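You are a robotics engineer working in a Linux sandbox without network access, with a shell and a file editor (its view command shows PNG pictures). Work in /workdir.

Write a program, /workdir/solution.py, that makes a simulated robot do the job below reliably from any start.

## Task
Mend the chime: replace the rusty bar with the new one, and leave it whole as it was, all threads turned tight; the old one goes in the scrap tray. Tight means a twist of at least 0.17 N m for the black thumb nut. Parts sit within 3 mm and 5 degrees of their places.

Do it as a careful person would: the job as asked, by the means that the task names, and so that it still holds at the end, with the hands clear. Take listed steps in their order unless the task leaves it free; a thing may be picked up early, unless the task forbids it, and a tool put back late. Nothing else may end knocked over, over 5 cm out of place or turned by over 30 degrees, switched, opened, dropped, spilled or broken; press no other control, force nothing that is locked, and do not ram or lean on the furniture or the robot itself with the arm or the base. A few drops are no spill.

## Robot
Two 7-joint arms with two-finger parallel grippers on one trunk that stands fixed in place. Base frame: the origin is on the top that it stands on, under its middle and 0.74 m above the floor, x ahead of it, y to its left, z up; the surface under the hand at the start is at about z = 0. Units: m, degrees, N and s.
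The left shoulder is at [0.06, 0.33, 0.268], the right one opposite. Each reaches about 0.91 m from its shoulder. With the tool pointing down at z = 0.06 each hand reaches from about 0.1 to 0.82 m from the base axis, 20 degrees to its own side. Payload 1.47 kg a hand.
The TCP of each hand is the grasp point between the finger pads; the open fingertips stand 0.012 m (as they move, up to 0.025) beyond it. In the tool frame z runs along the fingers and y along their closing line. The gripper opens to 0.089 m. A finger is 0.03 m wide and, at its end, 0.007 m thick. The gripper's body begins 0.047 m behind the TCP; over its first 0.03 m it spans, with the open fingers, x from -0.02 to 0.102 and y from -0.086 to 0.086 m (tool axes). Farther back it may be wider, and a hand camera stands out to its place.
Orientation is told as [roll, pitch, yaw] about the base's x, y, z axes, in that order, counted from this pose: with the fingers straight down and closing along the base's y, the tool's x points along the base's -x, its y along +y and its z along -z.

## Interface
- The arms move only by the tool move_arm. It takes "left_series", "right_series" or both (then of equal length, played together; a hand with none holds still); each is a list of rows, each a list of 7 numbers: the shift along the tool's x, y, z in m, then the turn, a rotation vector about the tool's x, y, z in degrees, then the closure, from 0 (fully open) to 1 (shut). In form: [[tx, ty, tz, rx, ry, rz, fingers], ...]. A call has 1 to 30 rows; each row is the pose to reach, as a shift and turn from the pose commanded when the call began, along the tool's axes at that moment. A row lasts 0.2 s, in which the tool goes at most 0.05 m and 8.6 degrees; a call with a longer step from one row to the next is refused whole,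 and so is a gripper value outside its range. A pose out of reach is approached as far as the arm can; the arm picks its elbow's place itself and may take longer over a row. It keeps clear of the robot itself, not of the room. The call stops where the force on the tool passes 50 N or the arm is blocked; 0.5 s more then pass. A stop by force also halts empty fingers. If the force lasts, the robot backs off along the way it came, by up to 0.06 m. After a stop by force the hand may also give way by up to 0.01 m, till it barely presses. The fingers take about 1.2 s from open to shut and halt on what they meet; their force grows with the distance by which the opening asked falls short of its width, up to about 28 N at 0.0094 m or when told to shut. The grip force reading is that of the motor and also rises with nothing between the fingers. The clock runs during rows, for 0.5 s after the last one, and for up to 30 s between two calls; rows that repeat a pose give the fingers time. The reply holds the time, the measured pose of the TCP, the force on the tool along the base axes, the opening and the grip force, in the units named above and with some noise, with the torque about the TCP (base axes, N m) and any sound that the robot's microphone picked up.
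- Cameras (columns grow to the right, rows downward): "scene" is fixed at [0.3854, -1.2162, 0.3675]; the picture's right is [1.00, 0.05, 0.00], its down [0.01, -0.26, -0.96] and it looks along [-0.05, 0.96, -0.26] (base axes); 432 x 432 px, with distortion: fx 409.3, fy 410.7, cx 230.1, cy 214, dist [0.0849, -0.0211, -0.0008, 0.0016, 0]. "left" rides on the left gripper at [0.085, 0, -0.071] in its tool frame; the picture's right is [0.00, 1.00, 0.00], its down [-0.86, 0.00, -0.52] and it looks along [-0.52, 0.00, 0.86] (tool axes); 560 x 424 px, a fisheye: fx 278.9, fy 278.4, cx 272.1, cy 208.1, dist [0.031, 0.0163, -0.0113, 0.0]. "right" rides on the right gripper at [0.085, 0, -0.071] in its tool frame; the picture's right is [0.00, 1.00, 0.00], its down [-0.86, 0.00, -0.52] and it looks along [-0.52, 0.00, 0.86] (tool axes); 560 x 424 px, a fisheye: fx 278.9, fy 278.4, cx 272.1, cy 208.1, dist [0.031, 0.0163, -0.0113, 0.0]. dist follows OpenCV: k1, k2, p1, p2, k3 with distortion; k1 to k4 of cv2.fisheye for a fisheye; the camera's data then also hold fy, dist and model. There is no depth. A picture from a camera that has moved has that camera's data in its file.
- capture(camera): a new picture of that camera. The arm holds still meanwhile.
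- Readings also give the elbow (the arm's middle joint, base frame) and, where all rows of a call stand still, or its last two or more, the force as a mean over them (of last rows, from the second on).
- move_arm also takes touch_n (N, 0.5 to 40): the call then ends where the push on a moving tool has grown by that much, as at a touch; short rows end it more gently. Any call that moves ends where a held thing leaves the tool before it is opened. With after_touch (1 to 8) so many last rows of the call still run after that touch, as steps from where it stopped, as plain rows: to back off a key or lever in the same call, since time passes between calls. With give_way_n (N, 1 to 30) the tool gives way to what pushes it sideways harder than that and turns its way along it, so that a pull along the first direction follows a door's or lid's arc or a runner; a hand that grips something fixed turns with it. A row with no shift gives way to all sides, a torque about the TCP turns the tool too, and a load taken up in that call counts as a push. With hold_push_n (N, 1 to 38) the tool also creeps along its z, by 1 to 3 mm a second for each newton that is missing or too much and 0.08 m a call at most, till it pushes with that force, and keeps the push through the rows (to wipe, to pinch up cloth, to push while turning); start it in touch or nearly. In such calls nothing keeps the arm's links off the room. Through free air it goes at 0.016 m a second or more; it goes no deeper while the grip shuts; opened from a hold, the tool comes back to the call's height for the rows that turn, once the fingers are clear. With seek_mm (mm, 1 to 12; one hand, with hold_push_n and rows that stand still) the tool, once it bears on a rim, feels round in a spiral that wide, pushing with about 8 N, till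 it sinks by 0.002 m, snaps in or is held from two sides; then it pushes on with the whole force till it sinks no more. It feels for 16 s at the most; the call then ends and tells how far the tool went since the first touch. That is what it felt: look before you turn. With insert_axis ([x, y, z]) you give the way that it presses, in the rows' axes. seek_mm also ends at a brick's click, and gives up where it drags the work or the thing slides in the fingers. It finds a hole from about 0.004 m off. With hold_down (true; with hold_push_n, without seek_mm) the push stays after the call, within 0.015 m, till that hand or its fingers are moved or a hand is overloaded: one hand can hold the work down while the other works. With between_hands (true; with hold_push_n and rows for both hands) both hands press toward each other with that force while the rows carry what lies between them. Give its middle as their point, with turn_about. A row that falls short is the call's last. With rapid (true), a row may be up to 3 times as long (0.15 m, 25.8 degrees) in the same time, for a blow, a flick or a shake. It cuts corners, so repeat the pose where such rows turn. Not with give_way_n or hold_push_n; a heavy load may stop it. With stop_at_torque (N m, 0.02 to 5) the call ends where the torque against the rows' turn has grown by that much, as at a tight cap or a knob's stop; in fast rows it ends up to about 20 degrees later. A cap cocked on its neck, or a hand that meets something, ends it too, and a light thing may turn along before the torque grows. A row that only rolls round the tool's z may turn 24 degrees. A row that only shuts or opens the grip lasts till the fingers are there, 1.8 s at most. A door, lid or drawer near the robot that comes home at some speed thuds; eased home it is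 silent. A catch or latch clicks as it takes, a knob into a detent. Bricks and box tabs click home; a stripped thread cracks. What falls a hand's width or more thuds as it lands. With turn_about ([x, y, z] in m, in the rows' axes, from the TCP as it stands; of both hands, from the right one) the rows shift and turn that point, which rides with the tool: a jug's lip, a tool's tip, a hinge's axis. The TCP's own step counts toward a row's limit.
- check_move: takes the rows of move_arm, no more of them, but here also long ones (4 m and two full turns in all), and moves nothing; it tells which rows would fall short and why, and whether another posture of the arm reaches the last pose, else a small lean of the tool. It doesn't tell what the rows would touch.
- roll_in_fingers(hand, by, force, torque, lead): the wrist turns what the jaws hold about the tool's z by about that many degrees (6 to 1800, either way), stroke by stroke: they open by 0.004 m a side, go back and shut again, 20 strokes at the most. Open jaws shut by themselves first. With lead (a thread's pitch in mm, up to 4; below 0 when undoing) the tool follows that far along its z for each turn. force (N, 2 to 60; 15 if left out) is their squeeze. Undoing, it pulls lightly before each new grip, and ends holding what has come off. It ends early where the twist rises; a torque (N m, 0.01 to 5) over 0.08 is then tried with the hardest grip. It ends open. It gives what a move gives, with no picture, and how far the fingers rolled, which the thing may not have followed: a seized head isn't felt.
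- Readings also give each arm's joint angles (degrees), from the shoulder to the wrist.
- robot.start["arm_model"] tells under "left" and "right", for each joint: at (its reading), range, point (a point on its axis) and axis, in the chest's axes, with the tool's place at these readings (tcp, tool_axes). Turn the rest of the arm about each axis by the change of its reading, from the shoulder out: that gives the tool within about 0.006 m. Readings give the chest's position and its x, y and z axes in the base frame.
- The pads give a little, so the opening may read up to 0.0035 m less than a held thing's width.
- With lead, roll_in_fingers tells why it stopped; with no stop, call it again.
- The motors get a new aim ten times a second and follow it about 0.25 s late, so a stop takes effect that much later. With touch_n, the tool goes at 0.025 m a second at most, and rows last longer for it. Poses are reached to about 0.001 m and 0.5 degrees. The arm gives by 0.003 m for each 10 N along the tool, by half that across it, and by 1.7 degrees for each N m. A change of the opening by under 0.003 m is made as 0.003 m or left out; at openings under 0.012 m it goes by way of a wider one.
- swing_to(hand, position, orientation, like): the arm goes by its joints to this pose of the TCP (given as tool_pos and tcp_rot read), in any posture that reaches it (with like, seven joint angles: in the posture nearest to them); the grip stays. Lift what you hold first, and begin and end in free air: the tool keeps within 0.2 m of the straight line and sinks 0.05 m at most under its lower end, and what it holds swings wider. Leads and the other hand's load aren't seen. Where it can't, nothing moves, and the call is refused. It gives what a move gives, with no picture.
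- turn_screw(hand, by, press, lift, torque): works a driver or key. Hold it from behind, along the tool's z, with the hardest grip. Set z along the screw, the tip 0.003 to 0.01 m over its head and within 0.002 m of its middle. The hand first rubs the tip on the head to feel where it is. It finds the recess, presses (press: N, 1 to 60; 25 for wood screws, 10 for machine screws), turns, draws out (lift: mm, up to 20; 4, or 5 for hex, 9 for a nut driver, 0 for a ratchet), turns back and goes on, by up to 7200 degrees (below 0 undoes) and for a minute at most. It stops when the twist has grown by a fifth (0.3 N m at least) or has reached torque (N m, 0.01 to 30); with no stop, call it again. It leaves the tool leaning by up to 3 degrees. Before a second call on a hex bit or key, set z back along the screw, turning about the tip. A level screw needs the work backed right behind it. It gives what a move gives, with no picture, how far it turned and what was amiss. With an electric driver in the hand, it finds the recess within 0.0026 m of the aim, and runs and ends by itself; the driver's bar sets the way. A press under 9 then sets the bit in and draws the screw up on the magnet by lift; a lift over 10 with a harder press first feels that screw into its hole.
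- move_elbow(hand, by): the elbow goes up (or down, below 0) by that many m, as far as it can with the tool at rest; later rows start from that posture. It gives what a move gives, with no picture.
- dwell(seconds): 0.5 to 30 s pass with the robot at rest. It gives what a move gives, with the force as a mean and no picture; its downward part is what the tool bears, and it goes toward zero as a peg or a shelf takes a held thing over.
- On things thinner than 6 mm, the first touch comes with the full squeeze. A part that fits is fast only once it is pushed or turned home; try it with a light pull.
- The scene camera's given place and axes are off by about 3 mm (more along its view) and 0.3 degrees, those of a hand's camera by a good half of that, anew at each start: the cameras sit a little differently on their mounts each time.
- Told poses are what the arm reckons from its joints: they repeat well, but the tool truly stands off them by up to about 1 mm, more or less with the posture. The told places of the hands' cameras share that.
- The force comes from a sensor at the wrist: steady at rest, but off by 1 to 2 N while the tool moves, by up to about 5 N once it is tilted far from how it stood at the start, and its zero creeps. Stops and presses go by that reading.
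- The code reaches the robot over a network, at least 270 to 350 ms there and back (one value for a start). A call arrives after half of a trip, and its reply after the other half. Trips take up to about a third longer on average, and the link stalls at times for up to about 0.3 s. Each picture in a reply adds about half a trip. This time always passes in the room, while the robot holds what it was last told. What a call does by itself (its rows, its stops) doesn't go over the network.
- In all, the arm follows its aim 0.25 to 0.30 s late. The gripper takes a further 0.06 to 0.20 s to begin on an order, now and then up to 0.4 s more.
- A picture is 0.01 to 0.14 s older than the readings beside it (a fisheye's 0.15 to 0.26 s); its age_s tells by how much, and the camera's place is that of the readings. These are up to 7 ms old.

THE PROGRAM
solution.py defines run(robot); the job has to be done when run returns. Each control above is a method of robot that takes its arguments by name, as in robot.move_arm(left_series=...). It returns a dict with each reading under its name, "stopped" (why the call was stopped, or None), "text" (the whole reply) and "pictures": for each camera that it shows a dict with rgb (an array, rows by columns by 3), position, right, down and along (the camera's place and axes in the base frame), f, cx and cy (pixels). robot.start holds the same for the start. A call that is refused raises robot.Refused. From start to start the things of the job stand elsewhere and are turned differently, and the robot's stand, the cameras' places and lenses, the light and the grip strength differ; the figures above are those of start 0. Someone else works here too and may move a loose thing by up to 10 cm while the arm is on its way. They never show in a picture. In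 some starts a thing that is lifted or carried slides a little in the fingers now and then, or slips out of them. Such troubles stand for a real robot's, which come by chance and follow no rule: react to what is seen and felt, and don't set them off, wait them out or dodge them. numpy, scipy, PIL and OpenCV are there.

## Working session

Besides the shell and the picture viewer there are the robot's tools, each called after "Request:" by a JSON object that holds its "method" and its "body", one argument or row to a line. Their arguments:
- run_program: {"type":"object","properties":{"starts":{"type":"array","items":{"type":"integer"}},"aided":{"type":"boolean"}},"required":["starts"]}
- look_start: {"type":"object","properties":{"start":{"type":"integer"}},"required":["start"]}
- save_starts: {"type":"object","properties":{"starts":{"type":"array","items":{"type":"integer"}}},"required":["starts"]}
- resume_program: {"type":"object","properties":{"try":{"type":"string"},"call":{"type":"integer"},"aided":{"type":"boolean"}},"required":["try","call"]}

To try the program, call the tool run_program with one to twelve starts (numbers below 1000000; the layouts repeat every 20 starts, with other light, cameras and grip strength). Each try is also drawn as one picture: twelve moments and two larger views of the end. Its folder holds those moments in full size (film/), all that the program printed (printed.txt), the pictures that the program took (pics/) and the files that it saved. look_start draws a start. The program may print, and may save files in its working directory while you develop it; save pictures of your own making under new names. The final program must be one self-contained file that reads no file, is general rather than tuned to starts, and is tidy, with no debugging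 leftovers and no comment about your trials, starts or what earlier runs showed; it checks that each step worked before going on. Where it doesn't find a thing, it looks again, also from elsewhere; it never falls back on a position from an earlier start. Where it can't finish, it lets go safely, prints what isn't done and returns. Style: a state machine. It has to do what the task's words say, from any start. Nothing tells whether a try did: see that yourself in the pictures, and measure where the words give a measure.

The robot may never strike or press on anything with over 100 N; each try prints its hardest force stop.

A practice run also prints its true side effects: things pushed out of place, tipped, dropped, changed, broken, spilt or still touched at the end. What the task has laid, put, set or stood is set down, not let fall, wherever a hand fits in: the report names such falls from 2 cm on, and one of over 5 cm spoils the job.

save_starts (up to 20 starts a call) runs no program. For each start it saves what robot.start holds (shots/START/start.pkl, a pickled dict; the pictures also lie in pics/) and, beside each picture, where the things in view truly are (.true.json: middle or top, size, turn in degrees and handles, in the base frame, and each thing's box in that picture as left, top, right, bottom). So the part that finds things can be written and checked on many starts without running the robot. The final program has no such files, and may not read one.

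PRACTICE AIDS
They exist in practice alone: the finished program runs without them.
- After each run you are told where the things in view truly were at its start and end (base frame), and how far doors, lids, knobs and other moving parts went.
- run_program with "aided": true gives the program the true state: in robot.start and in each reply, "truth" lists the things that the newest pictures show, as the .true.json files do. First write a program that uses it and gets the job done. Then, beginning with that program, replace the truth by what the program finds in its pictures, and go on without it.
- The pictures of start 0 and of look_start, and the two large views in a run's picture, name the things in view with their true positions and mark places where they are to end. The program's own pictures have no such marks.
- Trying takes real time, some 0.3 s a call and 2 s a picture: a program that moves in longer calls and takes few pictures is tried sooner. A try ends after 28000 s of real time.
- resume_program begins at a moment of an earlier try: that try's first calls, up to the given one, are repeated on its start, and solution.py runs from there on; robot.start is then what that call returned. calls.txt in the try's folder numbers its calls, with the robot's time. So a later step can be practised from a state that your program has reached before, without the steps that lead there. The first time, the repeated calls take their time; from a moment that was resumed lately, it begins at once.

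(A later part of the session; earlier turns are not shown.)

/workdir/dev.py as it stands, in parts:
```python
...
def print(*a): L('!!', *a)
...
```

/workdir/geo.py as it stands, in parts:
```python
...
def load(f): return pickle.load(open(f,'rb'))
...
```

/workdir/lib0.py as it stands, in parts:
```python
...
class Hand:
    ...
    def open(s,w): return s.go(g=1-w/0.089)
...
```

```bash
cd /workdir && awk '/== scrap_old_bar/{c++} c>=1 && c<=2' runs/032_start13/log.txt | cut -c1-260 | head -75; echo; echo 030; awk '/== scrap_old_bar/{c++} c>=1' runs/030_start0/log.txt | cut -c1-200 | sed -n 1,34p
```

```text
== scrap_old_bar call 174
  . 175 l 670.4 [125.6  32.4 173.9] F [-0.5, 0.2, -0.4] Mz 0.0 w 0.0374 J [54, 41, 16, 67, -10, 72, 24] 
  . 176 l 672.2 [ -1.2   1.4 174.4] F [-0.5, 0.1, -0.3] Mz 0.01 w 0.0374 J [54, 19, 20, 102, -7, 59, 32] 
  . 177 l 674.1 [ -0.8   0.8 329.0] F [-1.0, 0.0, -0.5] Mz 0.01 w 0.0374 J [54, 15, 21, 81, -5, 83, 30] 
  . 178 l 677.3 [-190.5  256.4  329.0] F [-0.8, 0.2, -0.2] Mz 0.01 w 0.0889 J [41, -35, 2, 131, 1, 83, -2] 
  . 179 r 680.3 [ 449.7 -223.2  358.8] F [-0.4, -0.3, 0.7] Mz 0.0 w 0.0886 J [-81, 0, 35, 95, 0, 84, 0] 
  . 180 r 682.5 [475.7 -27.8 360.1] F [-0.6, 0.0, 0.8] Mz 0.0 w 0.0886 J [-60, 15, 43, 80, -10, 88, 27] 
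  . 181 r 684.8 [476.2 -27.3 174.8] F [-0.7, -0.3, 0.6] Mz 0.0 w 0.0886 J [-61, 19, 41, 106, -14, 59, 31] 
 #51 sight True [0.99] scrap tray [474.6 -27.1  -0.3] yaw -0.2 tilt 0.1 err [0.2 0.2 0.2] yaw -0.2 truetilt 0
  . 183 r 688.4 [230.9 -29.2 174.1] F [-0.8, -0.4, 0.8] Mz -0.01 w 0.0886 J [-49, -34, 37, 151, 23, 59, -64] 
  . 184 r 689.5 [230.8 -29.7 189.8] F [-0.4, -0.1, 0.6] Mz 0.0 w 0.0886 J [-48, -36, 36, 149, 23, 62, -63] 
  . 185 r 691.9 [ 31.1   1.0 189.1] F [-0.4, -0.6, 0.4] Mz 0.01 w 0.0886 J [-20, -71, 40, 161, 38, 85, -42] 
  . 187 r 694.8 [ 31.1   1.4 189.0] F [-0.4, -0.3, 0.5] Mz 0.0 w 0.0886 J [-28, -78, 44, 160, 43, 92, -9] 
  . 189 r 697.8 [ 30.7   1.6 189.1] F [-0.8, -0.5, 0.7] Mz 0.0 w 0.0886 J [-37, -86, 47, 158, 48, 100, 23] 
 #54 sight True [0.96] chime [ 226.8 -197.0   -0.3] yaw -45.2 tilt 0.1 err [-0.2  0.0  0.2] yaw -0.2 truetilt 0
 #54 calibrated right 0.92 [-0.2  1.3  1.8 -1.7 -0.6 -0.3] bias [ 0.4 -0.5 -0.1] err [0.1 0.1 0.5] yaw -0.2 truetilt 0
  . 191 r 700.4 [  0.5 -45.3 189.6] F [-0.5, -0.2, 0.4] Mz 0.0 w 0.0886 J [-6, -82, 31, 167, 31, 92, 45] 
  . 192 r 701.7 [  0.6 -45.7 174.2] F [-0.5, -0.1, 0.6] Mz 0.0 w 0.0886 J [-4, -83, 33, 169, 33, 91, 45] 
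 #55 sight True [0.98] rusty bar [  0.4 -46.1  50.0] yaw 0.0 tilt 0.1 err [-0.3  0.3  0.0] yaw -0.2 truetilt 0
  . 194 r 704.0 [  1.4 -44.5 174.3] F [-0.3, -0.4, 0.7] Mz 0.0 w 0.0371 J [-5, -82, 33, 169, 33, 90, 45] 
  . 195 r 706.0 [  1.9 -45.0 114.5] F [-0.4, -0.6, 0.7] Mz 0.0 w 0.0371 J [21, -70, 21, 180, 21, 69, 66] 
 #56 sight True [0.89] rusty bar [  0.8 -46.1  50.3] yaw -0.0 tilt 0.1 err [-0.1  0.0  0.3] yaw -0.2 truetilt 0
  * 197 r 707.6 [  1.7 -44.8 111.3] F [-0.7, -0.4, 0.7] Mz 0.0 w 0.0371 J [21, -70, 21, 181, 21, 68, 66]  right hand out of reach, approached as far as the arm can: row 1 (row 1: the arm would meet the robot's body; short by 0.007 m and 0.0 degrees)
  * 198 r 708.8 [  1.7 -44.6 111.5] F [-0.7, -0.4, 0.6] Mz 0.0 w 0.0371 J [21, -70, 21, 181, 21, 68, 66] {'by': 0.2} right hand out of reach, approached as far as the arm can: row 1
!! scrapping the rusty bar: the right arm fell short: out of reach
  . 199 r 710.8 [  1.6 -44.4 175.2] F [-0.4, -0.3, 0.5] Mz -0.01 w 0.0371 J [17, -72, 17, 171, 16, 80, 65] 
  . 200 r 712.7 [  1.7 -44.3 175.5] F [-0.3, -0.4, 0.4] Mz -0.01 w 0.0889 J [17, -72, 17, 171, 16, 80, 65] 
== scrap_old_bar call 200
  . 201 r 715.9 [228.5 -30.0 175.3] F [-0.7, -0.3, 0.9] Mz 0.0 w 0.0889 J [-4, -28, -4, 152, -2, 55, 38] 
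  . 202 r 717.0 [228.5 -30.0 175.3] F [-0.7, -0.4, 0.7] Mz 0.0 w 0.0889 J [-4, -28, -4, 152, -2, 55, 38] 
  . 203 r 719.6 [473.8 -25.6 175.7] F [-0.5, -0.3, 0.9] Mz -0.01 w 0.0889 J [-11, 14, -14, 107, 4, 58, 17] 
 #57 sight True [0.99] scrap tray [475.8 -24.8   1.0] yaw -0.0 tilt 0.1 err [0.8 0.1 0.0] yaw -0.2 truetilt 0
  . 205 r 724.1 [228.7 -30.1 175.6] F [-0.6, -0.6, 0.9] Mz 0.0 w 0.0889 J [-1, -28, -7, 152, -4, 56, -40] 
  . 206 r 725.2 [229.2 -30.3 190.9] F [-0.6, -0.3, 1.0] Mz 0.0 w 0.0889 J [-1, -29, -7, 150, -4, 58, -40] 
  . 207 r 727.6 [ 29.4  -0.7 190.0] F [-0.4, -0.7, 0.6] Mz 0.0 w 0.0889 J [15, -55, 13, 163, 11, 71, -15] 
  . 209 r 730.5 [ 29.2  -0.1 190.5] F [-0.5, -0.8, 0.8] Mz 0.0 w 0.0889 J [5, -57, 22, 163, 19, 73, 17] 
  . 211 r 733.5 [ 29.2   0.3 190.1] F [-0.7, -0.4, 0.5] Mz 0.01 w 0.0889 J [-4, -61, 30, 162, 27, 76, 49] 
 #60 sight True [0.95] chime [ 227.1 -197.1    0.0] yaw -45.2 tilt 0.1 err [ 0.2 -0.0  0.5] yaw -0.2 truetilt 0
 #60 calibrated right 0.91 [-0.1  1.1  1.8 -1.9 -0.5 -0.2] bias [ 0.5 -0.4  0.1] err [ 0.2 -0.2  0.5] yaw -0.2 truetilt 0
  . 213 r 735.6 [ -0.5 -46.0 189.9] F [0.0, -0.4, 0.7] Mz 0.0 w 0.0889 J [2, -78, 26, 168, 25, 88, 52] 
  . 214 r 737.0 [ -0.0 -46.3 175.4] F [0.0, -0.8, 0.8] Mz 0.0 w 0.0889 J [2, -78, 28, 170, 27, 87, 52] 
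 #61 sight True [0.99] rusty bar [  0.4 -46.2  50.3] yaw -0.0 tilt 0.1 err [-0.3  0.0  0.4] yaw -0.2 truetilt 0
  . 216 r 739.6 [ -0.1 -46.2 175.5] F [-0.1, -0.5, 0.9] Mz 0.01 w 0.0371 J [2, -78, 28, 170, 27, 87, 52] 
  . 217 r 741.5 [ -0.2 -46.5 115.4] F [-0.6, -0.3, 0.7] Mz 0.01 w 0.0371 J [18, -72, 24, 180, 24, 71, 63] 
 #62 sight True [0.85] rusty bar [  0.4 -46.3  50.3] yaw -0.0 tilt 0.1 err [-0.3 -0.1  0.3] yaw -0.2 truetilt 0
  * 219 r 743.3 [ -0.3 -46.3 114.3] F [-0.5, -0.5, 0.6] Mz 0.0 w 0.0371 J [18, -72, 25, 180, 25, 71, 63]  right hand out of reach, approached as far as the arm can: row 1 (row 1: the arm would meet the robot's body; short by 0.009 m and 0.0 degrees)
  * 220 r 744.5 [ -0.3 -46.2 114.4] F [-0.7, -0.1, 0.4] Mz 0.0 w 0.0371 J [22, -70, 19, 181, 20, 69, 67] {'by': 0.2} right hand out of reach, approached as far as the arm can: row 1
!! scrapping the rusty bar: the right arm fell short: out of reach
  . 221 r 747.2 [ -0.4 -46.2 174.6] F [-0.5, -0.3, 0.6] Mz 0.0 w 0.0371 J [18, -73, 16, 171, 15, 80, 66] 
  . 222 r 749.1 [ -0.4 -46.2 174.5] F [-0.6, -0.4, 0.5] Mz 0.01 w 0.0889 J [18, -73, 16, 171, 15, 80, 66] 

030
```

```bash
cd /workdir && for r in 027_start0 027_start13 027_start1 032_start11 032_start16 032_start19; do [ -f runs/$r/log.txt ] || continue; echo == $r; awk '/== scrap_old_bar/{c++} /== seat_new_bar/{exit} c>=1' runs/$r/log.txt | grep -E "^  [.*]" | awk '{print}' | grep -E "\[ *-?[0-9]\.[0-9] +-?4[0-9]\.[0-9]" | sed -E 's/F \[[^]]*\] Mz \S+ //' | cut -c1-150 | head -12; done; ls runs | grep 027
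```

```text
== 027_start0
  . 180 r 692.7 [  0.1 -44.1 189.3] w 0.0889 J [-5, -82, 31, 167, 30, 92, 46] 
  . 181 r 694.0 [  0.1 -44.4 173.7] w 0.0889 J [-4, -82, 33, 169, 32, 90, 46] 
  . 183 r 696.2 [  0.5 -44.6 173.8] w 0.0364 J [-4, -82, 33, 170, 32, 90, 46] 
  . 184 r 699.2 [  1.1 -44.3 108.0] w 0.0364 J [80, -90, -52, 177, -53, 91, 123] 
  . 186 r 701.0 [  0.4 -45.2  97.6] w 0.0364 J [78, -90, -55, 179, -55, 90, 122] 
  * 187 r 703.3 [  0.7 -44.3  68.9] w 0.0364 J [79, -95, -69, 181, -69, 95, 125] {'touch_n': 4}
  . 189 r 705.7 [  0.7 -44.3  69.0] w 0.0277 J [79, -95, -69, 181, -69, 95, 125] 
  * 191 r 708.6 [  0.8 -44.7  81.2] w 0.0277 J [81, -96, -65, 180, -65, 96, 126] {'touch_n': 7}
  . 192 r 710.1 [  0.2 -44.5  96.9] w 0.0277 J [83, -97, -59, 178, -60, 98, 127] 
== 027_start1
  . 179 r 661.4 [ -0.9 -47.5 191.9] w 0.0888 J [-3, -81, 29, 167, 29, 92, 47] 
  . 180 r 662.7 [ -0.9 -47.0 176.7] w 0.0888 J [-2, -81, 31, 169, 30, 90, 48] 
  . 182 r 664.8 [ -0.6 -45.2 176.5] w 0.037 J [-2, -81, 31, 169, 31, 89, 48] 
  . 183 r 667.8 [ -0.9 -46.0 109.3] w 0.037 J [80, -90, -52, 177, -52, 92, 124] 
  . 185 r 669.5 [ -0.7 -45.8  99.5] w 0.037 J [79, -90, -55, 178, -55, 90, 123] 
  * 186 r 672.0 [ -0.4 -46.0  69.1] w 0.037 J [79, -94, -69, 181, -69, 94, 125] {'touch_n': 4}
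  . 188 r 674.0 [ -0.2 -45.9  69.1] w 0.0281 J [79, -94, -69, 181, -69, 94, 125] 
  * 190 r 676.8 [  0.0 -45.8  80.8] w 0.0281 J [81, -95, -65, 180, -65, 95, 126] {'touch_n': 7}
  . 191 r 678.2 [ -0.3 -46.2  97.5] w 0.0281 J [83, -96, -59, 178, -59, 97, 127] 
== 032_start11
  * 324 r 971.9 [  1.2 -46.0 188.8] w 0.0884 J [-5, -82, 31, 167, 31, 92, 45]  stops so far: 1, the hardest at 74 N
  * 325 r 973.2 [  1.4 -46.7 172.9] w 0.0884 J [-4, -82, 33, 169, 33, 90, 46]  stops so far: 1, the hardest at 74 N
  * 327 r 975.4 [  0.2 -43.5 173.2] w 0.0368 J [-4, -81, 34, 169, 33, 90, 46]  stops so far: 1, the hardest at 74 N
  * 328 r 977.5 [  0.9 -44.0 113.7] w 0.0364 J [21, -69, 21, 180, 21, 68, 65]  stops so far: 1, the hardest at 74 N
  * 330 r 979.3 [  1.0 -44.0 108.4] w 0.0364 J [20, -68, 24, 181, 23, 67, 64]  right hand out of reach, approached as far as the arm can: row 1 (row 1
  * 331 r 980.6 [  1.1 -43.9 108.6] w 0.0364 J [20, -69, 23, 181, 23, 67, 64]  stops so far: 1, the hardest at 74 N
  * 332 r 982.1 [  1.1 -43.9 108.6] w 0.0364 J [20, -69, 23, 181, 23, 67, 64]  stops so far: 1, the hardest at 74 N
  * 333 r 983.5 [  1.1 -43.9 108.6] w 0.0364 J [20, -69, 23, 181, 23, 67, 64]  stops so far: 1, the hardest at 74 N
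  * 334 r 984.9 [  1.0 -43.8 108.6] w 0.0364 J [20, -69, 23, 181, 23, 67, 64]  stops so far: 1, the hardest at 74 N
  * 335 r 986.1 [  1.1 -43.9 108.6] w 0.0364 J [20, -69, 23, 181, 23, 67, 64] {'touch_n': 4} right hand out of reach, approached as far as the arm can
  * 336 r 987.3 [  1.0 -43.8 108.6] w 0.0364 J [20, -69, 23, 181, 23, 67, 64] {'by': 0.2} right hand out of reach, approached as far as the arm can: r
  * 337 r 989.2 [  0.9 -44.2 175.6] w 0.0368 J [16, -72, 18, 171, 17, 80, 63]  stops so far: 1, the hardest at 74 N
== 032_start16
  . 199 r 701.5 [ -1.1 -46.2 190.0] w 0.0888 J [-29, -87, 46, 159, 48, 101, 31] 
  . 200 r 702.8 [ -1.2 -46.7 175.0] w 0.0888 J [-28, -88, 49, 161, 50, 100, 31] 
  . 202 r 705.0 [  0.7 -45.6 174.9] w 0.0368 J [-28, -87, 49, 161, 50, 99, 31] 
  . 203 r 706.9 [  1.3 -45.9 115.5] w 0.0368 J [-9, -68, 52, 170, 50, 74, 43] 
  . 205 r 709.0 [  0.3 -45.0 105.5] w 0.0368 J [1, -57, 45, 172, 42, 62, 51] 
  * 206 r 712.0 [  0.3 -45.4  68.4] w 0.0368 J [13, -41, 35, 176, 33, 43, 61] {'touch_n': 4}
  . 208 r 714.2 [  0.5 -45.4  68.5] w 0.028 J [13, -41, 35, 176, 33, 43, 61] 
  * 210 r 717.0 [  0.4 -45.0  80.1] w 0.028 J [13, -44, 34, 176, 32, 47, 61] {'touch_n': 7}
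  * 212 r 720.4 [  0.3 -45.0  96.5] w 0.0 J [13, -48, 32, 174, 30, 52, 61]  INJECTED: the held thing left the tool
  . 213 r 722.4 [  0.6 -45.5 175.9] w 0.0 J [10, -58, 25, 165, 22, 71, 62] 
  . 214 r 724.7 [  0.7 -45.4 176.0] w 0.0884 J [10, -58, 25, 165, 22, 71, 62] 
  . 215 r 726.2 [  0.7 -45.4 253.0] w 0.0884 J [8, -59, 20, 153, 17, 84, 62] 
== 032_start19
  . 285 l 810.1 [  1.7 -46.6 189.1] w 0.0888 J [8, -44, 28, 156, 21, 65, 65] 
  . 286 l 811.4 [  1.7 -46.3 173.9] w 0.0888 J [8, -43, 29, 158, 22, 62, 65] 
  . 288 l 813.5 [ -0.1 -47.3 173.9] w 0.0377 J [8, -43, 30, 158, 22, 62, 65] 
  . 289 l 814.9 [  0.3 -46.5 114.2] w 0.0377 J [9, -35, 34, 164, 25, 49, 65] 
  . 291 l 816.6 [  0.3 -47.6 104.3] w 0.0377 J [8, -33, 35, 164, 26, 46, 65] 
  . 292 l 817.9 [  0.0 -46.4 104.2] w 0.0377 J [8, -34, 35, 165, 26, 46, 65] 
  * 293 l 820.5 [  0.2 -45.7  67.9] w 0.0377 J [7, -25, 38, 167, 27, 36, 66] {'touch_n': 4}
  . 295 l 822.5 [  0.2 -45.8  68.1] w 0.0276 J [7, -25, 38, 167, 27, 36, 66] 
  * 297 l 825.2 [  0.8 -46.6  80.4] w 0.0276 J [8, -28, 37, 166, 26, 39, 65] {'touch_n': 7}
  . 298 l 826.6 [  0.7 -46.0  96.4] w 0.0276 J [8, -32, 36, 165, 26, 44, 65] 
027_start0
027_start1
027_start14
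027_start19
027_start2
027_start3
027_start4
027_start5
027_start6
027_start7
```

```bash
cd /workdir && python - <<'E'
import re,glob,collections
rows=collections.OrderedDict()
for f in sorted(glob.glob('runs/02[7-9]_*/log.txt')+glob.glob('runs/03*/log.txt')):
    s=int(f.split('start')[1].split('/')[0])
    if s in (14,16,19): continue
    st=''
    for l in open(f):
        if l.startswith('=='): st=l.split()[1]
        m=re.match(r'  [.*] (\d+) r \S+ \[\s*(\S+)\s+(\S+)\s+(\S+)\].* J \[(.*?)\](.*)',l)
        if m and st in('scrap_old_bar','seat_new_bar','close_cover','lay_cover_aside'):
            u,v,z=map(float,m.group(2,3,4))
            if abs(u)<8 and abs(v+46)<8 and z<118:
                J=eval('['+m.group(5)+']'); bad='out of reach' in m.group(6)
                k=(st[:5],round(J[2]/8)*8,round(z/20)*20,bad)
                rows.setdefault(k,[]).append(J)
for k in sorted(rows): print(k,len(rows[k]),rows[k][0], max(j[3] for j in rows[k]))
E
python - <<'E'
import pickle
d=pickle.load(open('/workdir/shots/0/start.pkl','rb')); m=d['arm_model']['right']
for j in (m['joints'] if 'joints' in m else m): print(j if not isinstance(j,str) else (j,m[j]))
E
cat kin.py | head -60
```

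```text
('scrap', -72, 60, False) 16 [79, -95, -69, 181, -69, 95, 125] 181
('scrap', -64, 60, False) 6 [79, -92, -68, 181, -68, 91, 125] 181
('scrap', -64, 80, False) 11 [81, -96, -65, 180, -65, 96, 126] 180
('scrap', -64, 100, False) 4 [84, -98, -60, 178, -60, 99, 128] 178
('scrap', -56, 80, False) 1 [71, -85, -54, 181, -54, 85, 116] 181
('scrap', -56, 100, False) 22 [78, -90, -55, 179, -55, 90, 122] 179
('scrap', -48, 100, False) 9 [80, -90, -52, 177, -53, 91, 123] 179
('scrap', -32, 100, False) 3 [59, -72, -32, 181, -32, 71, 104] 181
('scrap', 16, 100, False) 1 [24, -66, 20, 180, 20, 66, 70] 180
('scrap', 16, 120, True) 23 [22, -70, 19, 181, 20, 69, 67] 181
('scrap', 24, 100, False) 19 [22, -68, 23, 181, 23, 67, 67] 181
('scrap', 24, 100, True) 18 [22, -67, 22, 180, 22, 66, 68] 181
('scrap', 24, 120, False) 64 [20, -69, 24, 180, 24, 68, 66] 180
('scrap', 24, 120, True) 100 [20, -69, 24, 180, 24, 68, 66] 181
('seat_', -72, 60, False) 17 [79, -94, -69, 180, -68, 93, 125] 181
('seat_', -64, 60, False) 10 [79, -91, -67, 181, -67, 91, 125] 181
('seat_', -64, 80, False) 53 [80, -91, -61, 179, -61, 92, 125] 181
('seat_', -64, 100, False) 1 [81, -94, -60, 178, -59, 94, 124] 178
('seat_', -56, 80, False) 25 [77, -88, -59, 180, -59, 88, 122] 180
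('seat_', -56, 100, False) 39 [83, -92, -58, 178, -58, 94, 126] 179
('seat_', -48, 100, False) 2 [75, -87, -52, 179, -51, 87, 120] 179
('at', [-71.53, -22.4, 42.62, 129.14, 16.02, 68.43, 142.82])
('range', [[-175.0, 175.0], [-116.0, 118.0], [-175.0, 175.0], [-3.0, 181.0], [-175.0, 175.0], [-95.0, 178.0], [-175.0, 175.0]])
('point', [[0.06, -0.33, 0.0], [0.06, -0.33, 0.0], [0.0246, -0.2241, 0.2709], [0.0697, -0.2467, 0.2856], [0.3583, -0.4386, 0.2296], [0.3583, -0.4386, 0.2296], [0.419, -0.4847, 0.1327]])
('axis', [[0.0, 0.0, 1.0], [0.9485, 0.3169, 0.0], [-0.1208, 0.3614, 0.9245], [0.4996, 0.8269, -0.258], [0.7415, -0.5623, -0.3661], [0.6038, 0.7971, -0.0012], [0.0006, -0.0019, -1.0]])
('slides', [False, False, False, False, False, False, False])
('tcp', [0.419, -0.485, -0.0171])
('tool_axes', [[-1.0, -0.0007, -0.0006], [-0.0007, 1.0, -0.0019], [0.0006, -0.0019, -1.0]])
import numpy as np, pickle
from scipy.spatial.transform import Rotation as Rot
from scipy.optimize import least_squares
from lib0 import rpy, unrpy
S=pickle.load(open('/workdir/shots/0/start.pkl','rb'))
def fk(side,q,pts=False):
    m=S['arm_model'][side]; R=np.eye(3); t=np.zeros(3); P=[]
    for a,p,ax,qi in zip(m['at'],m['point'],m['axis'],q):
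        p=np.array(p); ax=np.array(ax); ax=ax/np.linalg.norm(ax)
        P.append(R@p+t+[0,0,0.268])
        Ri=Rot.from_rotvec(ax*np.radians(qi-a)).as_matrix()
        t=R@(p-Ri@p)+t; R=R@Ri
    tcp=R@np.array(m['tcp'])+t+[0,0,0.268]; Rt=R@np.array(m['tool_axes']).T
    return (tcp,Rt,np.array(P)) if pts else (tcp,Rt)
def ik(side,p,R,q0,j3=0):
    def res(q):
        t,Rt=fk(side,q); return np.r_[(t-p)*1000,Rot.from_matrix(Rt@R.T).as_rotvec(degrees=True),(q[2]-j3)]
    r=least_squares(res,q0); return r.x,r.cost
if __name__=='__main__':
    np.set_printoptions(precision=3,suppress=True)
    for side in ('right','left'):
        print(side,fk(side,[0,0,0,90,0,90,0],True))
    for z in (0.05,0.1,0.2,0.3):
      for r in (0.165,0.212,0.26):
        a=np.radians(38); p=np.array([0.06+r*np.cos(a),-0.33+r*np.sin(a),z])
        q,c=ik('right',p,rpy(0,0,225),[38,-40,0,150,0,60,0]); print(z,r,q.round(0),round(c,3),fk('right',q,True)[2][3])
```

```bash
cd /workdir && cat > j3.py <<'E'
import re,sys
for r in sys.argv[1:]:
    out=[];last=None
    for l in open(f'runs/{r}/log.txt'):
        if l.startswith('=='): st=l.split()[1]; 
        m=re.match(r'  [.*] (\d+) r \S+ \[\s*(\S+)\s+(\S+)\s+(\S+)\].* J \[(.*?)\](.*)',l)
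        if m and st in('scrap_old_bar','seat_new_bar'):
            u,v,z=map(float,m.group(2,3,4)); J=eval('['+m.group(5)+']')
            if last is None or abs(u-last[0])+abs(v-last[1])>20 or abs(J[2]-last[2])>12 or 'out of reach' in l:
                out.append(f"{st[:2]}{m.group(1)}({u:.0f},{v:.0f},{z:.0f}):{J[0]},{J[2]}{'!' if 'out of reach' in l else ''}"); last=(u,v,J[2])
    print(r,' '.join(out[:60]))
E
python j3.py 027_start0 027_start5 032_start11 031_start12
```

```text
027_start0 sc168(450,-211,359):-89,44 sc169(475,-26,359):-65,50 sc172(230,-29,174):-53,41 sc174(30,1,189):-23,42 sc180(0,-44,189):-5,31 sc184(1,-44,108):80,-52 sc187(1,-44,69):79,-69 sc194(231,-28,96):74,-74 sc197(478,-24,61):92,-83 se210(277,-97,174):67,-60 se213(276,-97,76):60,-78 se223(229,-28,61):73,-81 se226(-1,-43,97):83,-58
027_start5 sc166(453,-220,359):-76,30 sc167(475,-25,359):-56,39 sc170(231,-30,175):-44,33 sc172(31,-0,190):-18,39 sc178(3,-48,191):-3,29 sc182(1,-47,109):81,-52 sc185(2,-47,68):80,-71 sc192(230,-30,97):74,-74 sc195(476,-24,61):92,-83 se208(261,80,176):100,-68 se211(262,79,76):97,-83 se221(230,-31,61):71,-82 se224(1,-47,96):78,-55 se231(1,-46,68):81,-71 se235(0,-47,118):90,-54
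032_start11 sc312(451,-212,360):-64,19 sc313(476,-26,360):-48,28 sc316(230,-28,174):-37,27 sc318(29,2,188):-12,36 sc324(1,-46,189):-5,31 sc330(1,-44,108):20,24! sc335(1,-44,109):20,23! sc336(1,-44,109):20,23! sc339(230,-30,175):-6,-2 sc341(476,-29,174):-14,-11 sc343(228,-30,174):-3,-5 sc345(30,0,190):14,15 sc349(29,1,190):-5,31 sc351(-1,-46,190):1,27 sc357(-0,-46,105):59,-32 sc360(0,-46,69):78,-67 sc367(229,-30,96):75,-74 sc370(477,-29,63):92,-83 se381(247,-53,176):74,-60 se387(247,-54,35):68,-86 se394(228,-29,60):73,-81 se397(-2,-46,97):82,-57
031_start12 sc328(452,-209,360):-70,26 sc329(474,-26,359):-53,34 sc332(230,-31,174):-41,30 sc334(29,-1,191):-16,38 sc340(0,-48,191):-2,29 sc344(-0,-47,109):81,-52 sc348(0,-47,69):80,-70 sc356(153,-36,97):72,-71 sc357(152,-36,176):78,-54 sc360(192,-1,252):88,-49 sc364(152,-1,252):105,-43 sc366(228,-31,252):97,-44 sc367(229,-31,176):84,-58 sc368(89,-1,176):94,-53 sc372(229,-32,175):79,-60 sc374(118,-0,175):86,-55 sc382(229,-31,176):74,-61 sc384(89,-38,175):73,-46 sc386(228,-31,175):71,-61 sc388(95,-40,175):69,-45 sc389(95,-40,98):64,-62 sc401(229,-30,103):69,-74 sc404(474,-26,67):92,-92 se415(253,-98,176):56,-60 se418(252,-98,77):55,-78 se429(230,-31,62):70,-82 se433(96,-41,98):65,-63 se434(95,-41,175):70,-46 se437(135,-1,253):79,-44 se441(230,-31,253):92,-47 se443(95,-2,253):99,-42 se445(229,-30,253):93,-47 se447(173,-1,176):89,-58 se451(201,-1,175):84,-60 se459(182,-33,176):73,-57 se460(182,-32,72):69,-77 se470(231,-30,97):72,-75 se474(58,-43,97):70,-61 se475(58,-43,175):77,-43 se478(98,-1,252):87,-42 se482(58,-1,252):110,-40 se484(231,-31,251):98,-44 se485(230,-30,175):83,-59 se486(138,-1,175):90,-56 se490(167,-0,175):84,-58 se498(155,-37,175):71,-54 se499(154,-37,78):67,-74 se502(142,-37,45):69,-88 se508(142,-37,124):71,-71 se510(230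,-31,102):71,-74 se513(-0,-47,101):75,-52 se536(1,-46,73):78,-67 se540(0,-47,123):86,-52
```

```bash
cd /workdir && grep -n "^181\|^182\|^180" runs/032_start13/calls.txt | cut -c1-120; grep -E "^  . 21[0-9] r|^  . 19[4-9] r" runs/027_start0/log.txt | sed -E 's/F \[[^]]*\] Mz \S+ //' | cut -c1-110; cat > solution.py <<'E'
def run(robot):
    r=robot.start
    p,o=r['right_tool_pos'],r['right_tcp_rot']; print(p,o,r['right_joint angles'])
    J=r['right_joint angles']
    for like in ([90,-20,-90,*J[3:]],[J[0],J[1],J[2],*J[3:]],[90,0,-90,90,0,90,0],[-46,0,0,90,0,90,0],[60,-20,-60,110,0,60,0]):
        try:
            r=robot.swing_to(hand='right',position=list(p),orientation=list(o),like=like)
            print(like,'->',r['right_joint angles'],r['clock'],r['right_elbow'],[l for l in r['text'].split('\n') if not l.startswith(('left_','right_','clock','chest'))])
        except robot.Refused as e: print(like,'refused',e)
E
```

```text
180:180 682.5 s move_arm
181:181 684.8 s move_arm
182:182 685.1 s capture
  . 194 r 714.1 [231.1 -28.3  96.5] w 0.0277 J [74, -93, -74, 151, -78, 100, 91] 
  . 195 r 715.8 [231.2 -28.0  60.8] w 0.0277 J [73, -94, -81, 152, -85, 98, 91] 
  . 197 r 720.0 [477.7 -23.7  61.0] w 0.0277 J [92, -91, -83, 107, -90, 96, 64] 
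  . 199 r 721.9 [477.3 -23.7  61.4] w 0.0277 J [92, -91, -83, 106, -89, 96, 64] 
  . 210 r 738.9 [276.6 -96.8 174.5] w 0.0889 J [67, -91, -60, 142, -67, 108, 78] 
  . 212 r 740.9 [276.8 -96.7 175.1] w 0.0461 J [65, -88, -61, 143, -65, 105, 98] 
  . 213 r 742.7 [276.1 -96.9  75.6] w 0.0461 J [60, -93, -78, 150, -81, 98, 97] 
  . 215 r 744.5 [276.4 -96.6  65.8] w 0.0461 J [60, -93, -80, 150, -83, 98, 97] 
  * 216 r 747.0 [276.5 -97.0  35.5] w 0.0461 J [59, -94, -86, 151, -89, 95, 96] {'touch_n': 4}
  . 218 r 749.2 [276.5 -96.9  35.5] w 0.0281 J [59, -94, -86, 151, -89, 95, 96] 
```

Request:
{"method": "resume_program", "body": {
  "try": "032_start13",
  "call": 181,
  "aided": true
}}

```text
start 13: the program ran to its end; ended at 705 s after 5 calls; force stops 0; side effects: none; picture: runs/033_start13/film.png
truly, at the start (base frame, m): new bar middle [0.442, -0.324, 0.019], turned -22.0 degrees; chime cover middle [0.226, -0.198, 0.057], turned -45.0 degrees; scrap tray top [0.544, -0.552, 0.004], turned -45.0 degrees; scrap tray middle [0.544, -0.552, 0.013], turned -45.0 degrees; leaflet middle [0.611, -0.143, 0.133], turned -64.0 degrees; card rest middle [0.442, -0.324, 0.009], turned -22.0 degrees; door chime base middle [0.226, -0.198, 0.03], turned -45.0 degrees
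truly, at the end (base frame, m): brass tone bar middle [0.26, -0.165, 0.052], turned -45.0 degrees; new bar middle [0.442, -0.324, 0.019], turned -22.0 degrees; black thumb nut middle [0.106, -0.142, 0.026], turned -103.0 degrees; black thumb nut middle [0.339, -0.264, 0.026], turned -107.0 degrees; black thumb nut middle [0.228, -0.133, 0.062], turned -45.0 degrees; black thumb nut middle [0.292, -0.197, 0.062], turned -45.0 degrees; chime cover middle [0.392, -0.675, 0.039], turned -45.0 degrees; rusty bar middle [0.195, -0.23, 0.052], turned -45.0 degrees; scrap tray top [0.544, -0.552, 0.004], turned -45.0 degrees; scrap tray middle [0.544, -0.552, 0.013], turned -45.0 degrees; card rest middle [0.442, -0.324, 0.009], turned -22.0 degrees; leaflet middle [0.611, -0.143, 0.133], turned -64.0 degrees; door chime base middle [0.227, -0.197, 0.03], turned -45.0 degrees
[0.5449, -0.5529, 0.1758] [0.1, 0.1, 134.7] [-61.9, 19.1, 41.5, 106.8, -14.8, 59.4, 31.0]
[90, -20, -90, 106.8, -14.8, 59.4, 31.0] -> [100.6, -29.0, -116.0, 105.8, -29.2, 63.8, 40.7] 689.0 [0.1361, -0.4808, 0.5131] []
[-61.9, 19.1, 41.5, 106.8, -14.8, 59.4, 31.0] -> [-62.9, 19.5, 42.8, 106.7, -15.7, 59.6, 31.7] 693.4 [0.153, -0.4331, 0.531] []
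[90, 0, -90, 90, 0, 90, 0] -> [94.2, -39.8, -104.1, 104.5, -41.5, 69.8, 48.0] 697.6 [0.1249, -0.523, 0.485] []
[-46, 0, 0, 90, 0, 90, 0] -> [-47.3, 16.4, 25.0, 106.7, -8.4, 58.8, 26.5] 701.6 [0.1631, -0.409, 0.536] []
[60, -20, -60, 110, 0, 60, 0] -> [24.7, 24.5, -56.4, 106.2, 23.1, 61.5, 4.7] 704.4 [0.2131, -0.3079, 0.522] []
```

```bash
cd /workdir && grep -E "^  [.*] 2(5[0-9]|6[0-3]) " runs/032_start11/log.txt | cut -c1-330; echo; grep -E "^  [.*] 3(6[4-9]|7[0-3]) " runs/031_start15/log.txt | cut -c1-250;  echo; awk '/== recover_nut call 109/{c++} c>=1' runs/032_start9/log.txt | cut -c1-230 | sed -E 's/F \[[^]]*\] Mz \S+ //' | grep -v "^  \. " | head -24
```

```text
  . 250 r 843.0 [160.3  32.7 100.2] F [-1.2, 0.5, 0.2] Mz -0.03 w 0.0384 J [47, -5, -49, 143, 12, 60, 30] 
  * 251 r 846.5 [136.6  30.3  47.9] F [-0.8, 0.8, 0.2] Mz 0.0 w 0.0384 J [48, 2, -47, 148, 22, 51, 23] {'touch_n': 4}
  . 253 r 848.9 [136.7  30.3  48.1] F [-0.9, 0.7, 0.0] Mz -0.01 w 0.0248 J [48, 2, -47, 148, 22, 51, 23] 
  . 255 r 851.3 [135.9  30.4 103.8] F [-1.1, 1.0, -0.3] Mz -0.01 w 0.0248 J [49, -11, -48, 147, 8, 59, 36] 
  . 256 r 853.3 [134.1  32.7 103.7] F [-0.2, 0.2, 0.9] Mz -0.01 w 0.0248 J [37, -25, -28, 161, -17, 42, 70] 
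  . 257 r 855.8 [118.5  33.0 103.5] F [2.6, -0.1, 1.2] Mz -0.22 w 0.0241 J [25, -20, 21, 168, -59, 51, 139] 
  * 258 r 858.9 [118.0  32.7  55.6] F [2.7, -0.3, 1.2] Mz -0.21 w 0.0241 J [22, -5, 23, 165, -72, 51, 154] {'touch_n': 3}
  * 259 r 861.4 [117.3  33.5  47.4] F [1.6, 0.4, 1.8] Mz -0.15 w 0.0241 J [21, -3, 23, 165, -74, 50, 156] {'touch_n': 2.5} stopped in row 8 (right hand): TOUCH
  * 260 r 862.9 [117.6  33.4  46.9] F [2.0, -0.5, 1.4] Mz -0.11 w 0.0241 J [21, -3, 23, 165, -74, 49, 156] {'touch_n': 2.5} stops so far: 1, the hardest at 74 N stopped in row 4 (right hand): the force on the tool passed its limit at 74 N (the readings are from after the stop)
  * 261 r 864.9 [117.6  33.3  47.0] F [2.1, -0.4, 1.5] Mz -0.15 w 0.038 J [21, -3, 23, 165, -74, 50, 156]  stops so far: 1, the hardest at 74 N
  * 262 r 866.9 [117.3  33.8 116.9] F [2.0, -0.6, 1.0] Mz -0.12 w 0.038 J [26, -24, 21, 168, -56, 51, 134]  stops so far: 1, the hardest at 74 N
  * 263 r 868.1 [117.8  34.0 174.4] F [2.2, -0.2, 1.0] Mz -0.17 w 0.038 J [30, -37, 18, 167, -46, 58, 119]  stops so far: 1, the hardest at 74 N

  * 364 r 972.6 [136.1  34.2  47.8] F [-0.3, -0.5, 0.0] Mz -0.05 w 0.038 J [-93, -20, 95, 146, 44, 61, 10] {'touch_n': 4}
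  . 366 r 974.9 [136.1  34.3  47.9] F [-0.3, -0.4, 0.0] Mz -0.05 w 0.0245 J [-93, -20, 95, 146, 44, 61, 10] 
  . 368 r 977.3 [136.2  33.6 104.0] F [-0.4, -0.4, -0.2] Mz -0.04 w 0.0245 J [-74, -25, 72, 145, 41, 72, 13] 
  . 369 r 979.0 [134.0  32.0 103.9] F [-0.6, -0.6, -0.3] Mz 0.0 w 0.0245 J [-50, -50, 65, 157, 52, 62, 16] 
  . 370 r 983.1 [117.5  32.5 103.9] F [-0.5, -0.7, -0.4] Mz 0.1 w 0.0245 J [16, -22, 31, 168, -56, 48, 136] 
  * 371 r 986.9 [116.7  32.4  46.7] F [-0.8, -0.5, -0.2] Mz 0.11 w 0.0245 J [9, -4, 35, 165, -74, 49, 156] {'touch_n': 3} stops so far: 1, the hardest at 54 N stopped in row 13 (right hand): the force on the tool passed its limit at 54 N (the reading
  * 372 r 988.3 [117.2  33.2  47.0] F [-0.5, -0.8, -0.4] Mz 0.09 w 0.0245 J [9, -3, 35, 165, -74, 49, 157] {'touch_n': 3} stops so far: 1, the hardest at 54 N stopped in row 2 (right hand): TOUCH
  * 373 r 989.8 [117.1  33.3  46.9] F [-0.6, -0.8, -0.5] Mz 0.12 w 0.0385 J [9, -3, 35, 165, -74, 49, 157]  stops so far: 1, the hardest at 54 N
```

```bash
cd /workdir && awk '/== recover_nut/{c++} c>=1' runs/032_start9/log.txt | sed -E 's/F \[[^]]*\] Mz \S+ //' | cut -c1-200 | awk 'NR<=9 || (NR>=40 && NR<=52) || /reach/' | head -34;  grep -B6 -A3 "out of reach" runs/032_start11/log.txt | sed -E 's/F \[[^]]*\] Mz \S+ //' | cut -c1-220 | head -12
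```

```text
== recover_nut call 115
  . 116 l 393.3 [-75.0 -45.2 259.4] w 0.0886 J [95, 7, -15, 103, 2, 69, 127] 
  . 117 l 394.8 [-75.2   1.1 259.1] w 0.0886 J [92, 2, -17, 109, 1, 68, 120] 
  . 119 l 397.8 [-46.6   0.7 258.4] w 0.0886 J [88, 7, -14, 103, 2, 69, 73] 
  . 121 l 400.9 [-34.8   0.5 258.8] w 0.0886 J [89, 9, -17, 100, 3, 70, 26] 
 #31 locate thumb nut None
  . 123 l 404.8 [  0.1  -0.1 258.8] w 0.0886 J [87, 15, -17, 92, 5, 72, 24] 
  . 124 l 406.4 [ -0.4   0.0 329.7] w 0.0886 J [85, 15, -16, 81, 4, 83, 24] 
  . 125 l 409.4 [-190.5  255.3  329.6] w 0.0886 J [76, -38, -22, 131, -13, 85, 14] 
  . 163 l 481.3 [-46.6  -0.1 258.7] w 0.0886 J [82, 6, -8, 103, 1, 69, 74] 
  . 165 l 484.3 [-34.7   0.7 259.1] w 0.0886 J [78, 8, -4, 101, 1, 70, 28] 
 #46 locate thumb nut None
  . 167 l 488.2 [  0.4   0.4 258.7] w 0.0886 J [76, 15, -5, 92, 1, 72, 26] 
  . 168 l 489.8 [ -0.5   0.2 329.3] w 0.0886 J [75, 15, -4, 81, 1, 83, 26] 
  . 169 l 493.0 [-190.1  255.6  329.1] w 0.0886 J [67, -36, -16, 131, -9, 84, 10] 
  . 170 r 496.1 [ 448.7 -224.3  359.7] w 0.0889 J [-92, 0, 45, 96, 0, 84, 0] 
  . 171 r 498.6 [339.7  -0.1 361.2] w 0.0889 J [-81, -21, 54, 105, 17, 87, 15] 
  . 172 r 500.1 [338.7   0.5 291.0] w 0.0889 J [-80, -22, 56, 117, 19, 76, 13] 
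  . 174 r 503.1 [327.8   0.4 291.3] w 0.0889 J [-69, -20, 48, 119, 16, 74, -27] 
  . 176 r 506.0 [299.4   0.7 291.2] w 0.0889 J [-57, -23, 38, 124, 15, 74, -70] 
 #49 locate thumb nut None
  . 178 r 510.9 [499.6   0.1 291.3] w 0.0889 J [-57, 22, 43, 83, -15, 79, -58] 
  * 219 l 584.2 [-262.1    0.4  174.3] w 0.0886 J [73, -22, 19, 147, 8, 54, 128]  left hand out of reach, approached as far as the arm can: row 7 (row 7: the arm would meet the robot's body; short by 
  * 220 l 585.5 [-262.1    0.2  174.4] w 0.0886 J [73, -22, 18, 147, 8, 54, 127] {'by': 0.2} left hand out of reach, approached as far as the arm can: row 1
!! undoing the thumb nuts: the left arm fell short: out of reach
  * 267 l 674.7 [-309.7  -21.2  264.2] w 0.0889 J [110, -29, -7, 137, -3, 71, 150]  left hand out of reach, approached as far as the arm can: row 1 (row 1: the arm would meet the robot's body; short b
  * 268 l 675.9 [-309.8  -21.4  264.0] w 0.0886 J [110, -29, -7, 138, -3, 70, 150] {'by': 0.2} left hand out of reach, approached as far as the arm can: row 1
!! undoing the thumb nuts: the left arm fell short: out of reach
  * 270 l 678.2 [-309.8  -21.4  264.0] w 0.0886 J [110, -29, -7, 138, -3, 70, 150]  left hand out of reach, approached as far as the arm can: row 1 (row 1: the arm would meet the robot's body; short b
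  * 271 l 679.4 [-309.8  -21.4  264.0] w 0.0886 J [110, -29, -7, 138, -3, 70, 150] {'by': 0.2} left hand out of reach, approached as far as the arm can: row 1
!! undoing the thumb nuts: the left arm fell short: out of reach
  * 273 l 681.8 [-309.8  -21.4  264.0] w 0.0886 J [110, -29, -7, 138, -3, 70, 150]  left hand out of reach, approached as far as the arm can: row 1 (row 1: the arm would meet the robot's body; short b
  * 274 l 683.0 [-309.8  -21.4  264.0] w 0.0886 J [110, -29, -7, 138, -3, 70, 150] {'by': 0.2} left hand out of reach, approached as far as the arm can: row 1
!! undoing the thumb nuts: the left arm fell short: out of reach
  . 20 r 38.9 [ 419.3 -119.5  330.2] w 0.0888 J [-71, -6, 36, 105, 3, 79, 8] 
  . 22 r 41.6 [559.3 -99.0 329.6] w 0.0888 J [-57, 29, 35, 65, -16, 90, 19] 
 spot [ 455.0 -210.0    0.3] scrap tray [475.2 -25.7  -0.0] yaw -0.2 tilt 0.1 err [ 1.5 -0.1 -0.5] yaw -0.1 truetilt 0 new bar [246.5 -49.6  17.2] yaw -168.5 tilt 0.1 err [ 1.6 -0.7  0.2] yaw -0.4 truetilt 0
== loosen_cover call 23
  . 24 r 46.3 [258.6 -29.3 330.6] w 0.0 J [-61, -36, 35, 125, 20, 85, 11] 
  . 25 r 48.2 [259.0 -29.2 199.8] w 0.0 J [-59, -33, 42, 144, 24, 64, 11] 
  * 26 r 49.6 [258.9 -29.3 199.9] w 0.0 J [-45, -28, 30, 144, 15, 61, 18] {'by': 0.2} right hand out of reach, approached as far as the arm can: row 1
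  . 27 l 53.3 [  0.8   1.2 330.8] w 0.0888 J [54, 16, 22, 80, -6, 84, 31] 
  . 28 l 55.5 [ -0.3   0.5 190.6] w 0.0888 J [57, 18, 17, 100, -6, 61, 71] 
  . 29 l 57.6 [ -0.3  -0.2 190.4] w 0.0888 J [57, 18, 17, 100, -6, 62, 71] 
--
== recover_nut call 138
```

```bash
cd /workdir && grep -E "^  [.*] (13[5-9]|14[0-9]) " runs/032_start11/log.txt | sed -E 's/F \[[^]]*\] Mz \S+ //' | cut -c1-250 | head -12; awk '/== scrap_old_bar call 303/{c++} /== seat_new/{exit} c>=1' runs/032_start19/log.txt | grep -E "^ #|^!!" | cut -c1-170 | head -20
```

```text
  * 136 l 654.4 [ 90.4 -45.7 101.7] w 0.0 J [68, 43, 5, 74, -4, 61, 94]  INJECTED: the held thing left the tool
  . 137 l 656.3 [ 90.2 -46.6 175.0] w 0.0 J [68, 40, 6, 68, -3, 71, 93] 
  . 138 l 658.8 [ 90.5 -46.4 174.8] w 0.0888 J [68, 40, 6, 68, -3, 71, 93] 
  . 139 l 660.4 [ 86.5 -44.8 259.1] w 0.0888 J [69, 39, 6, 56, -4, 84, 93] 
  . 140 l 662.3 [ 90.3  -0.4 259.0] w 0.0888 J [67, 34, 1, 64, -1, 81, 114] 
  . 142 l 665.5 [109.3   3.0 258.6] w 0.0888 J [63, 39, 8, 56, -5, 84, 70] 
  . 144 l 668.3 [111.1   7.1 259.2] w 0.0888 J [58, 39, 15, 56, -10, 84, 26] 
  * 146 l 672.5 [141.1   1.7 258.4] w 0.0888 J [63, 57, 14, 24, -12, 97, 24]  left hand out of reach, approached as far as the arm can: row 2 (row 2: the arm is stretched; short by 0.014 m and 0.0 degrees)
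  * 147 l 673.6 [141.2   1.9 258.4] w 0.0888 J [63, 57, 14, 25, -12, 97, 24] {'by': 0.2} left hand out of reach, approached as far as the arm can: row 1
  . 148 l 674.8 [133.8   8.7 259.6] w 0.0888 J [60, 50, 16, 38, -12, 92, 25] 
  . 149 l 676.4 [133.4   8.3 204.2] w 0.0888 J [57, 46, 17, 54, -12, 80, 26] 
 #80 locate rusty bar 218 0.79 rusty bar [127.8 -46.9  24.7] yaw -11.1 tilt 18.7 axis -11 err [ 0.7 -0.2 -1.2] yaw -0.3 truetilt 20
 #83 FOUND 0.74 rusty bar [127.9 -47.2  25.5] yaw -11.2 tilt 18.9 axis -11 err [ 1.0 -0.3 -0.4] yaw -0.3 truetilt 20
 #84 sight True [0.84] rusty bar [128.5 -46.6  25.5] yaw -11.1 tilt 18.9 axis -11 err [ 1.0  0.6 -0.4] yaw -0.2 truetilt 20
 #85 sight True [0.78] rusty bar [128.3 -46.8  25.7] yaw -11.1 tilt 18.9 axis -11 err [ 1.0  0.3 -0.3] yaw -0.2 truetilt 20
 #86 sight False [0.47] rusty bar [128.3 -46.8  25.7] yaw -11.1 tilt 18.9 axis -11 err [-0.0  0.3 -0.3] yaw -0.2 truetilt 20
!! scrapping the rusty bar: the rusty bar is no longer where it was
 #87 sight True [0.8] scrap tray [477.4 -22.7  -0.6] yaw 0.1 tilt 0.1 err [ 0.8  0.4 -0.8] yaw -0.0 truetilt 0
 #90 sight True [0.89] chime [233.5 188.5   0.1] yaw 44.8 tilt 0.0 err [ 0.5 -0.5  0.6] yaw -0.2 truetilt 0
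 #90 calibrated left 0.88 [-0.5 -1.4  2.4 -2.4  1.7  1.2] bias [0.3 0.1 0.1] err [ 0.4 -0.3  0.5] yaw -0.1 truetilt 0
 #91 sight True [0.83] rusty bar [128.7 -46.4  25.8] yaw -11.0 tilt 18.9 axis -11 err [-0.1  1.1 -0.3] yaw -0.2 truetilt 20
 #92 sight True [0.78] rusty bar [128.5 -46.5  26.0] yaw -11.1 tilt 18.9 axis -11 err [-0.2  0.8 -0.1] yaw -0.2 truetilt 20
 #93 sight False [0.5] rusty bar [128.5 -46.5  26.0] yaw -11.1 tilt 18.9 axis -11 err [-0.2  0.8 -0.1] yaw -0.2 truetilt 20
!! scrapping the rusty bar: the rusty bar is no longer where it was
 #94 sight True [0.86] scrap tray [477.2 -22.0  -0.2] yaw 0.1 tilt 0.1 err [ 0.1  0.8 -0.8] yaw -0.0 truetilt 0
 #97 sight True [0.85] chime [233.6 188.9   0.1] yaw 44.8 tilt 0.0 err [ 0.6 -0.1  0.6] yaw -0.2 truetilt 0
 #97 calibrated left 0.89 [-0.4 -1.2  2.5 -1.8  0.9  0.7] bias [0.3 0.2 0.0] err [ 0.3 -0.1  0.5] yaw -0.1 truetilt 0
 #98 sight True [0.83] rusty bar [127.9 -46.8  25.7] yaw -11.0 tilt 19.0 axis -11 err [-0.4  0.4 -0.2] yaw -0.2 truetilt 20
 #99 sight True [0.79] rusty bar [128.1 -46.6  25.7] yaw -11.0 tilt 19.0 axis -11 err [-0.5  0.7 -0.2] yaw -0.2 truetilt 20
 #100 sight False [0.53] rusty bar [128.1 -46.6  25.7] yaw -11.0 tilt 19.0 axis -11 err [-0.5  0.7 -0.2] yaw -0.2 truetilt 20
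!! scrapping the rusty bar: the rusty bar is no longer where it was
```

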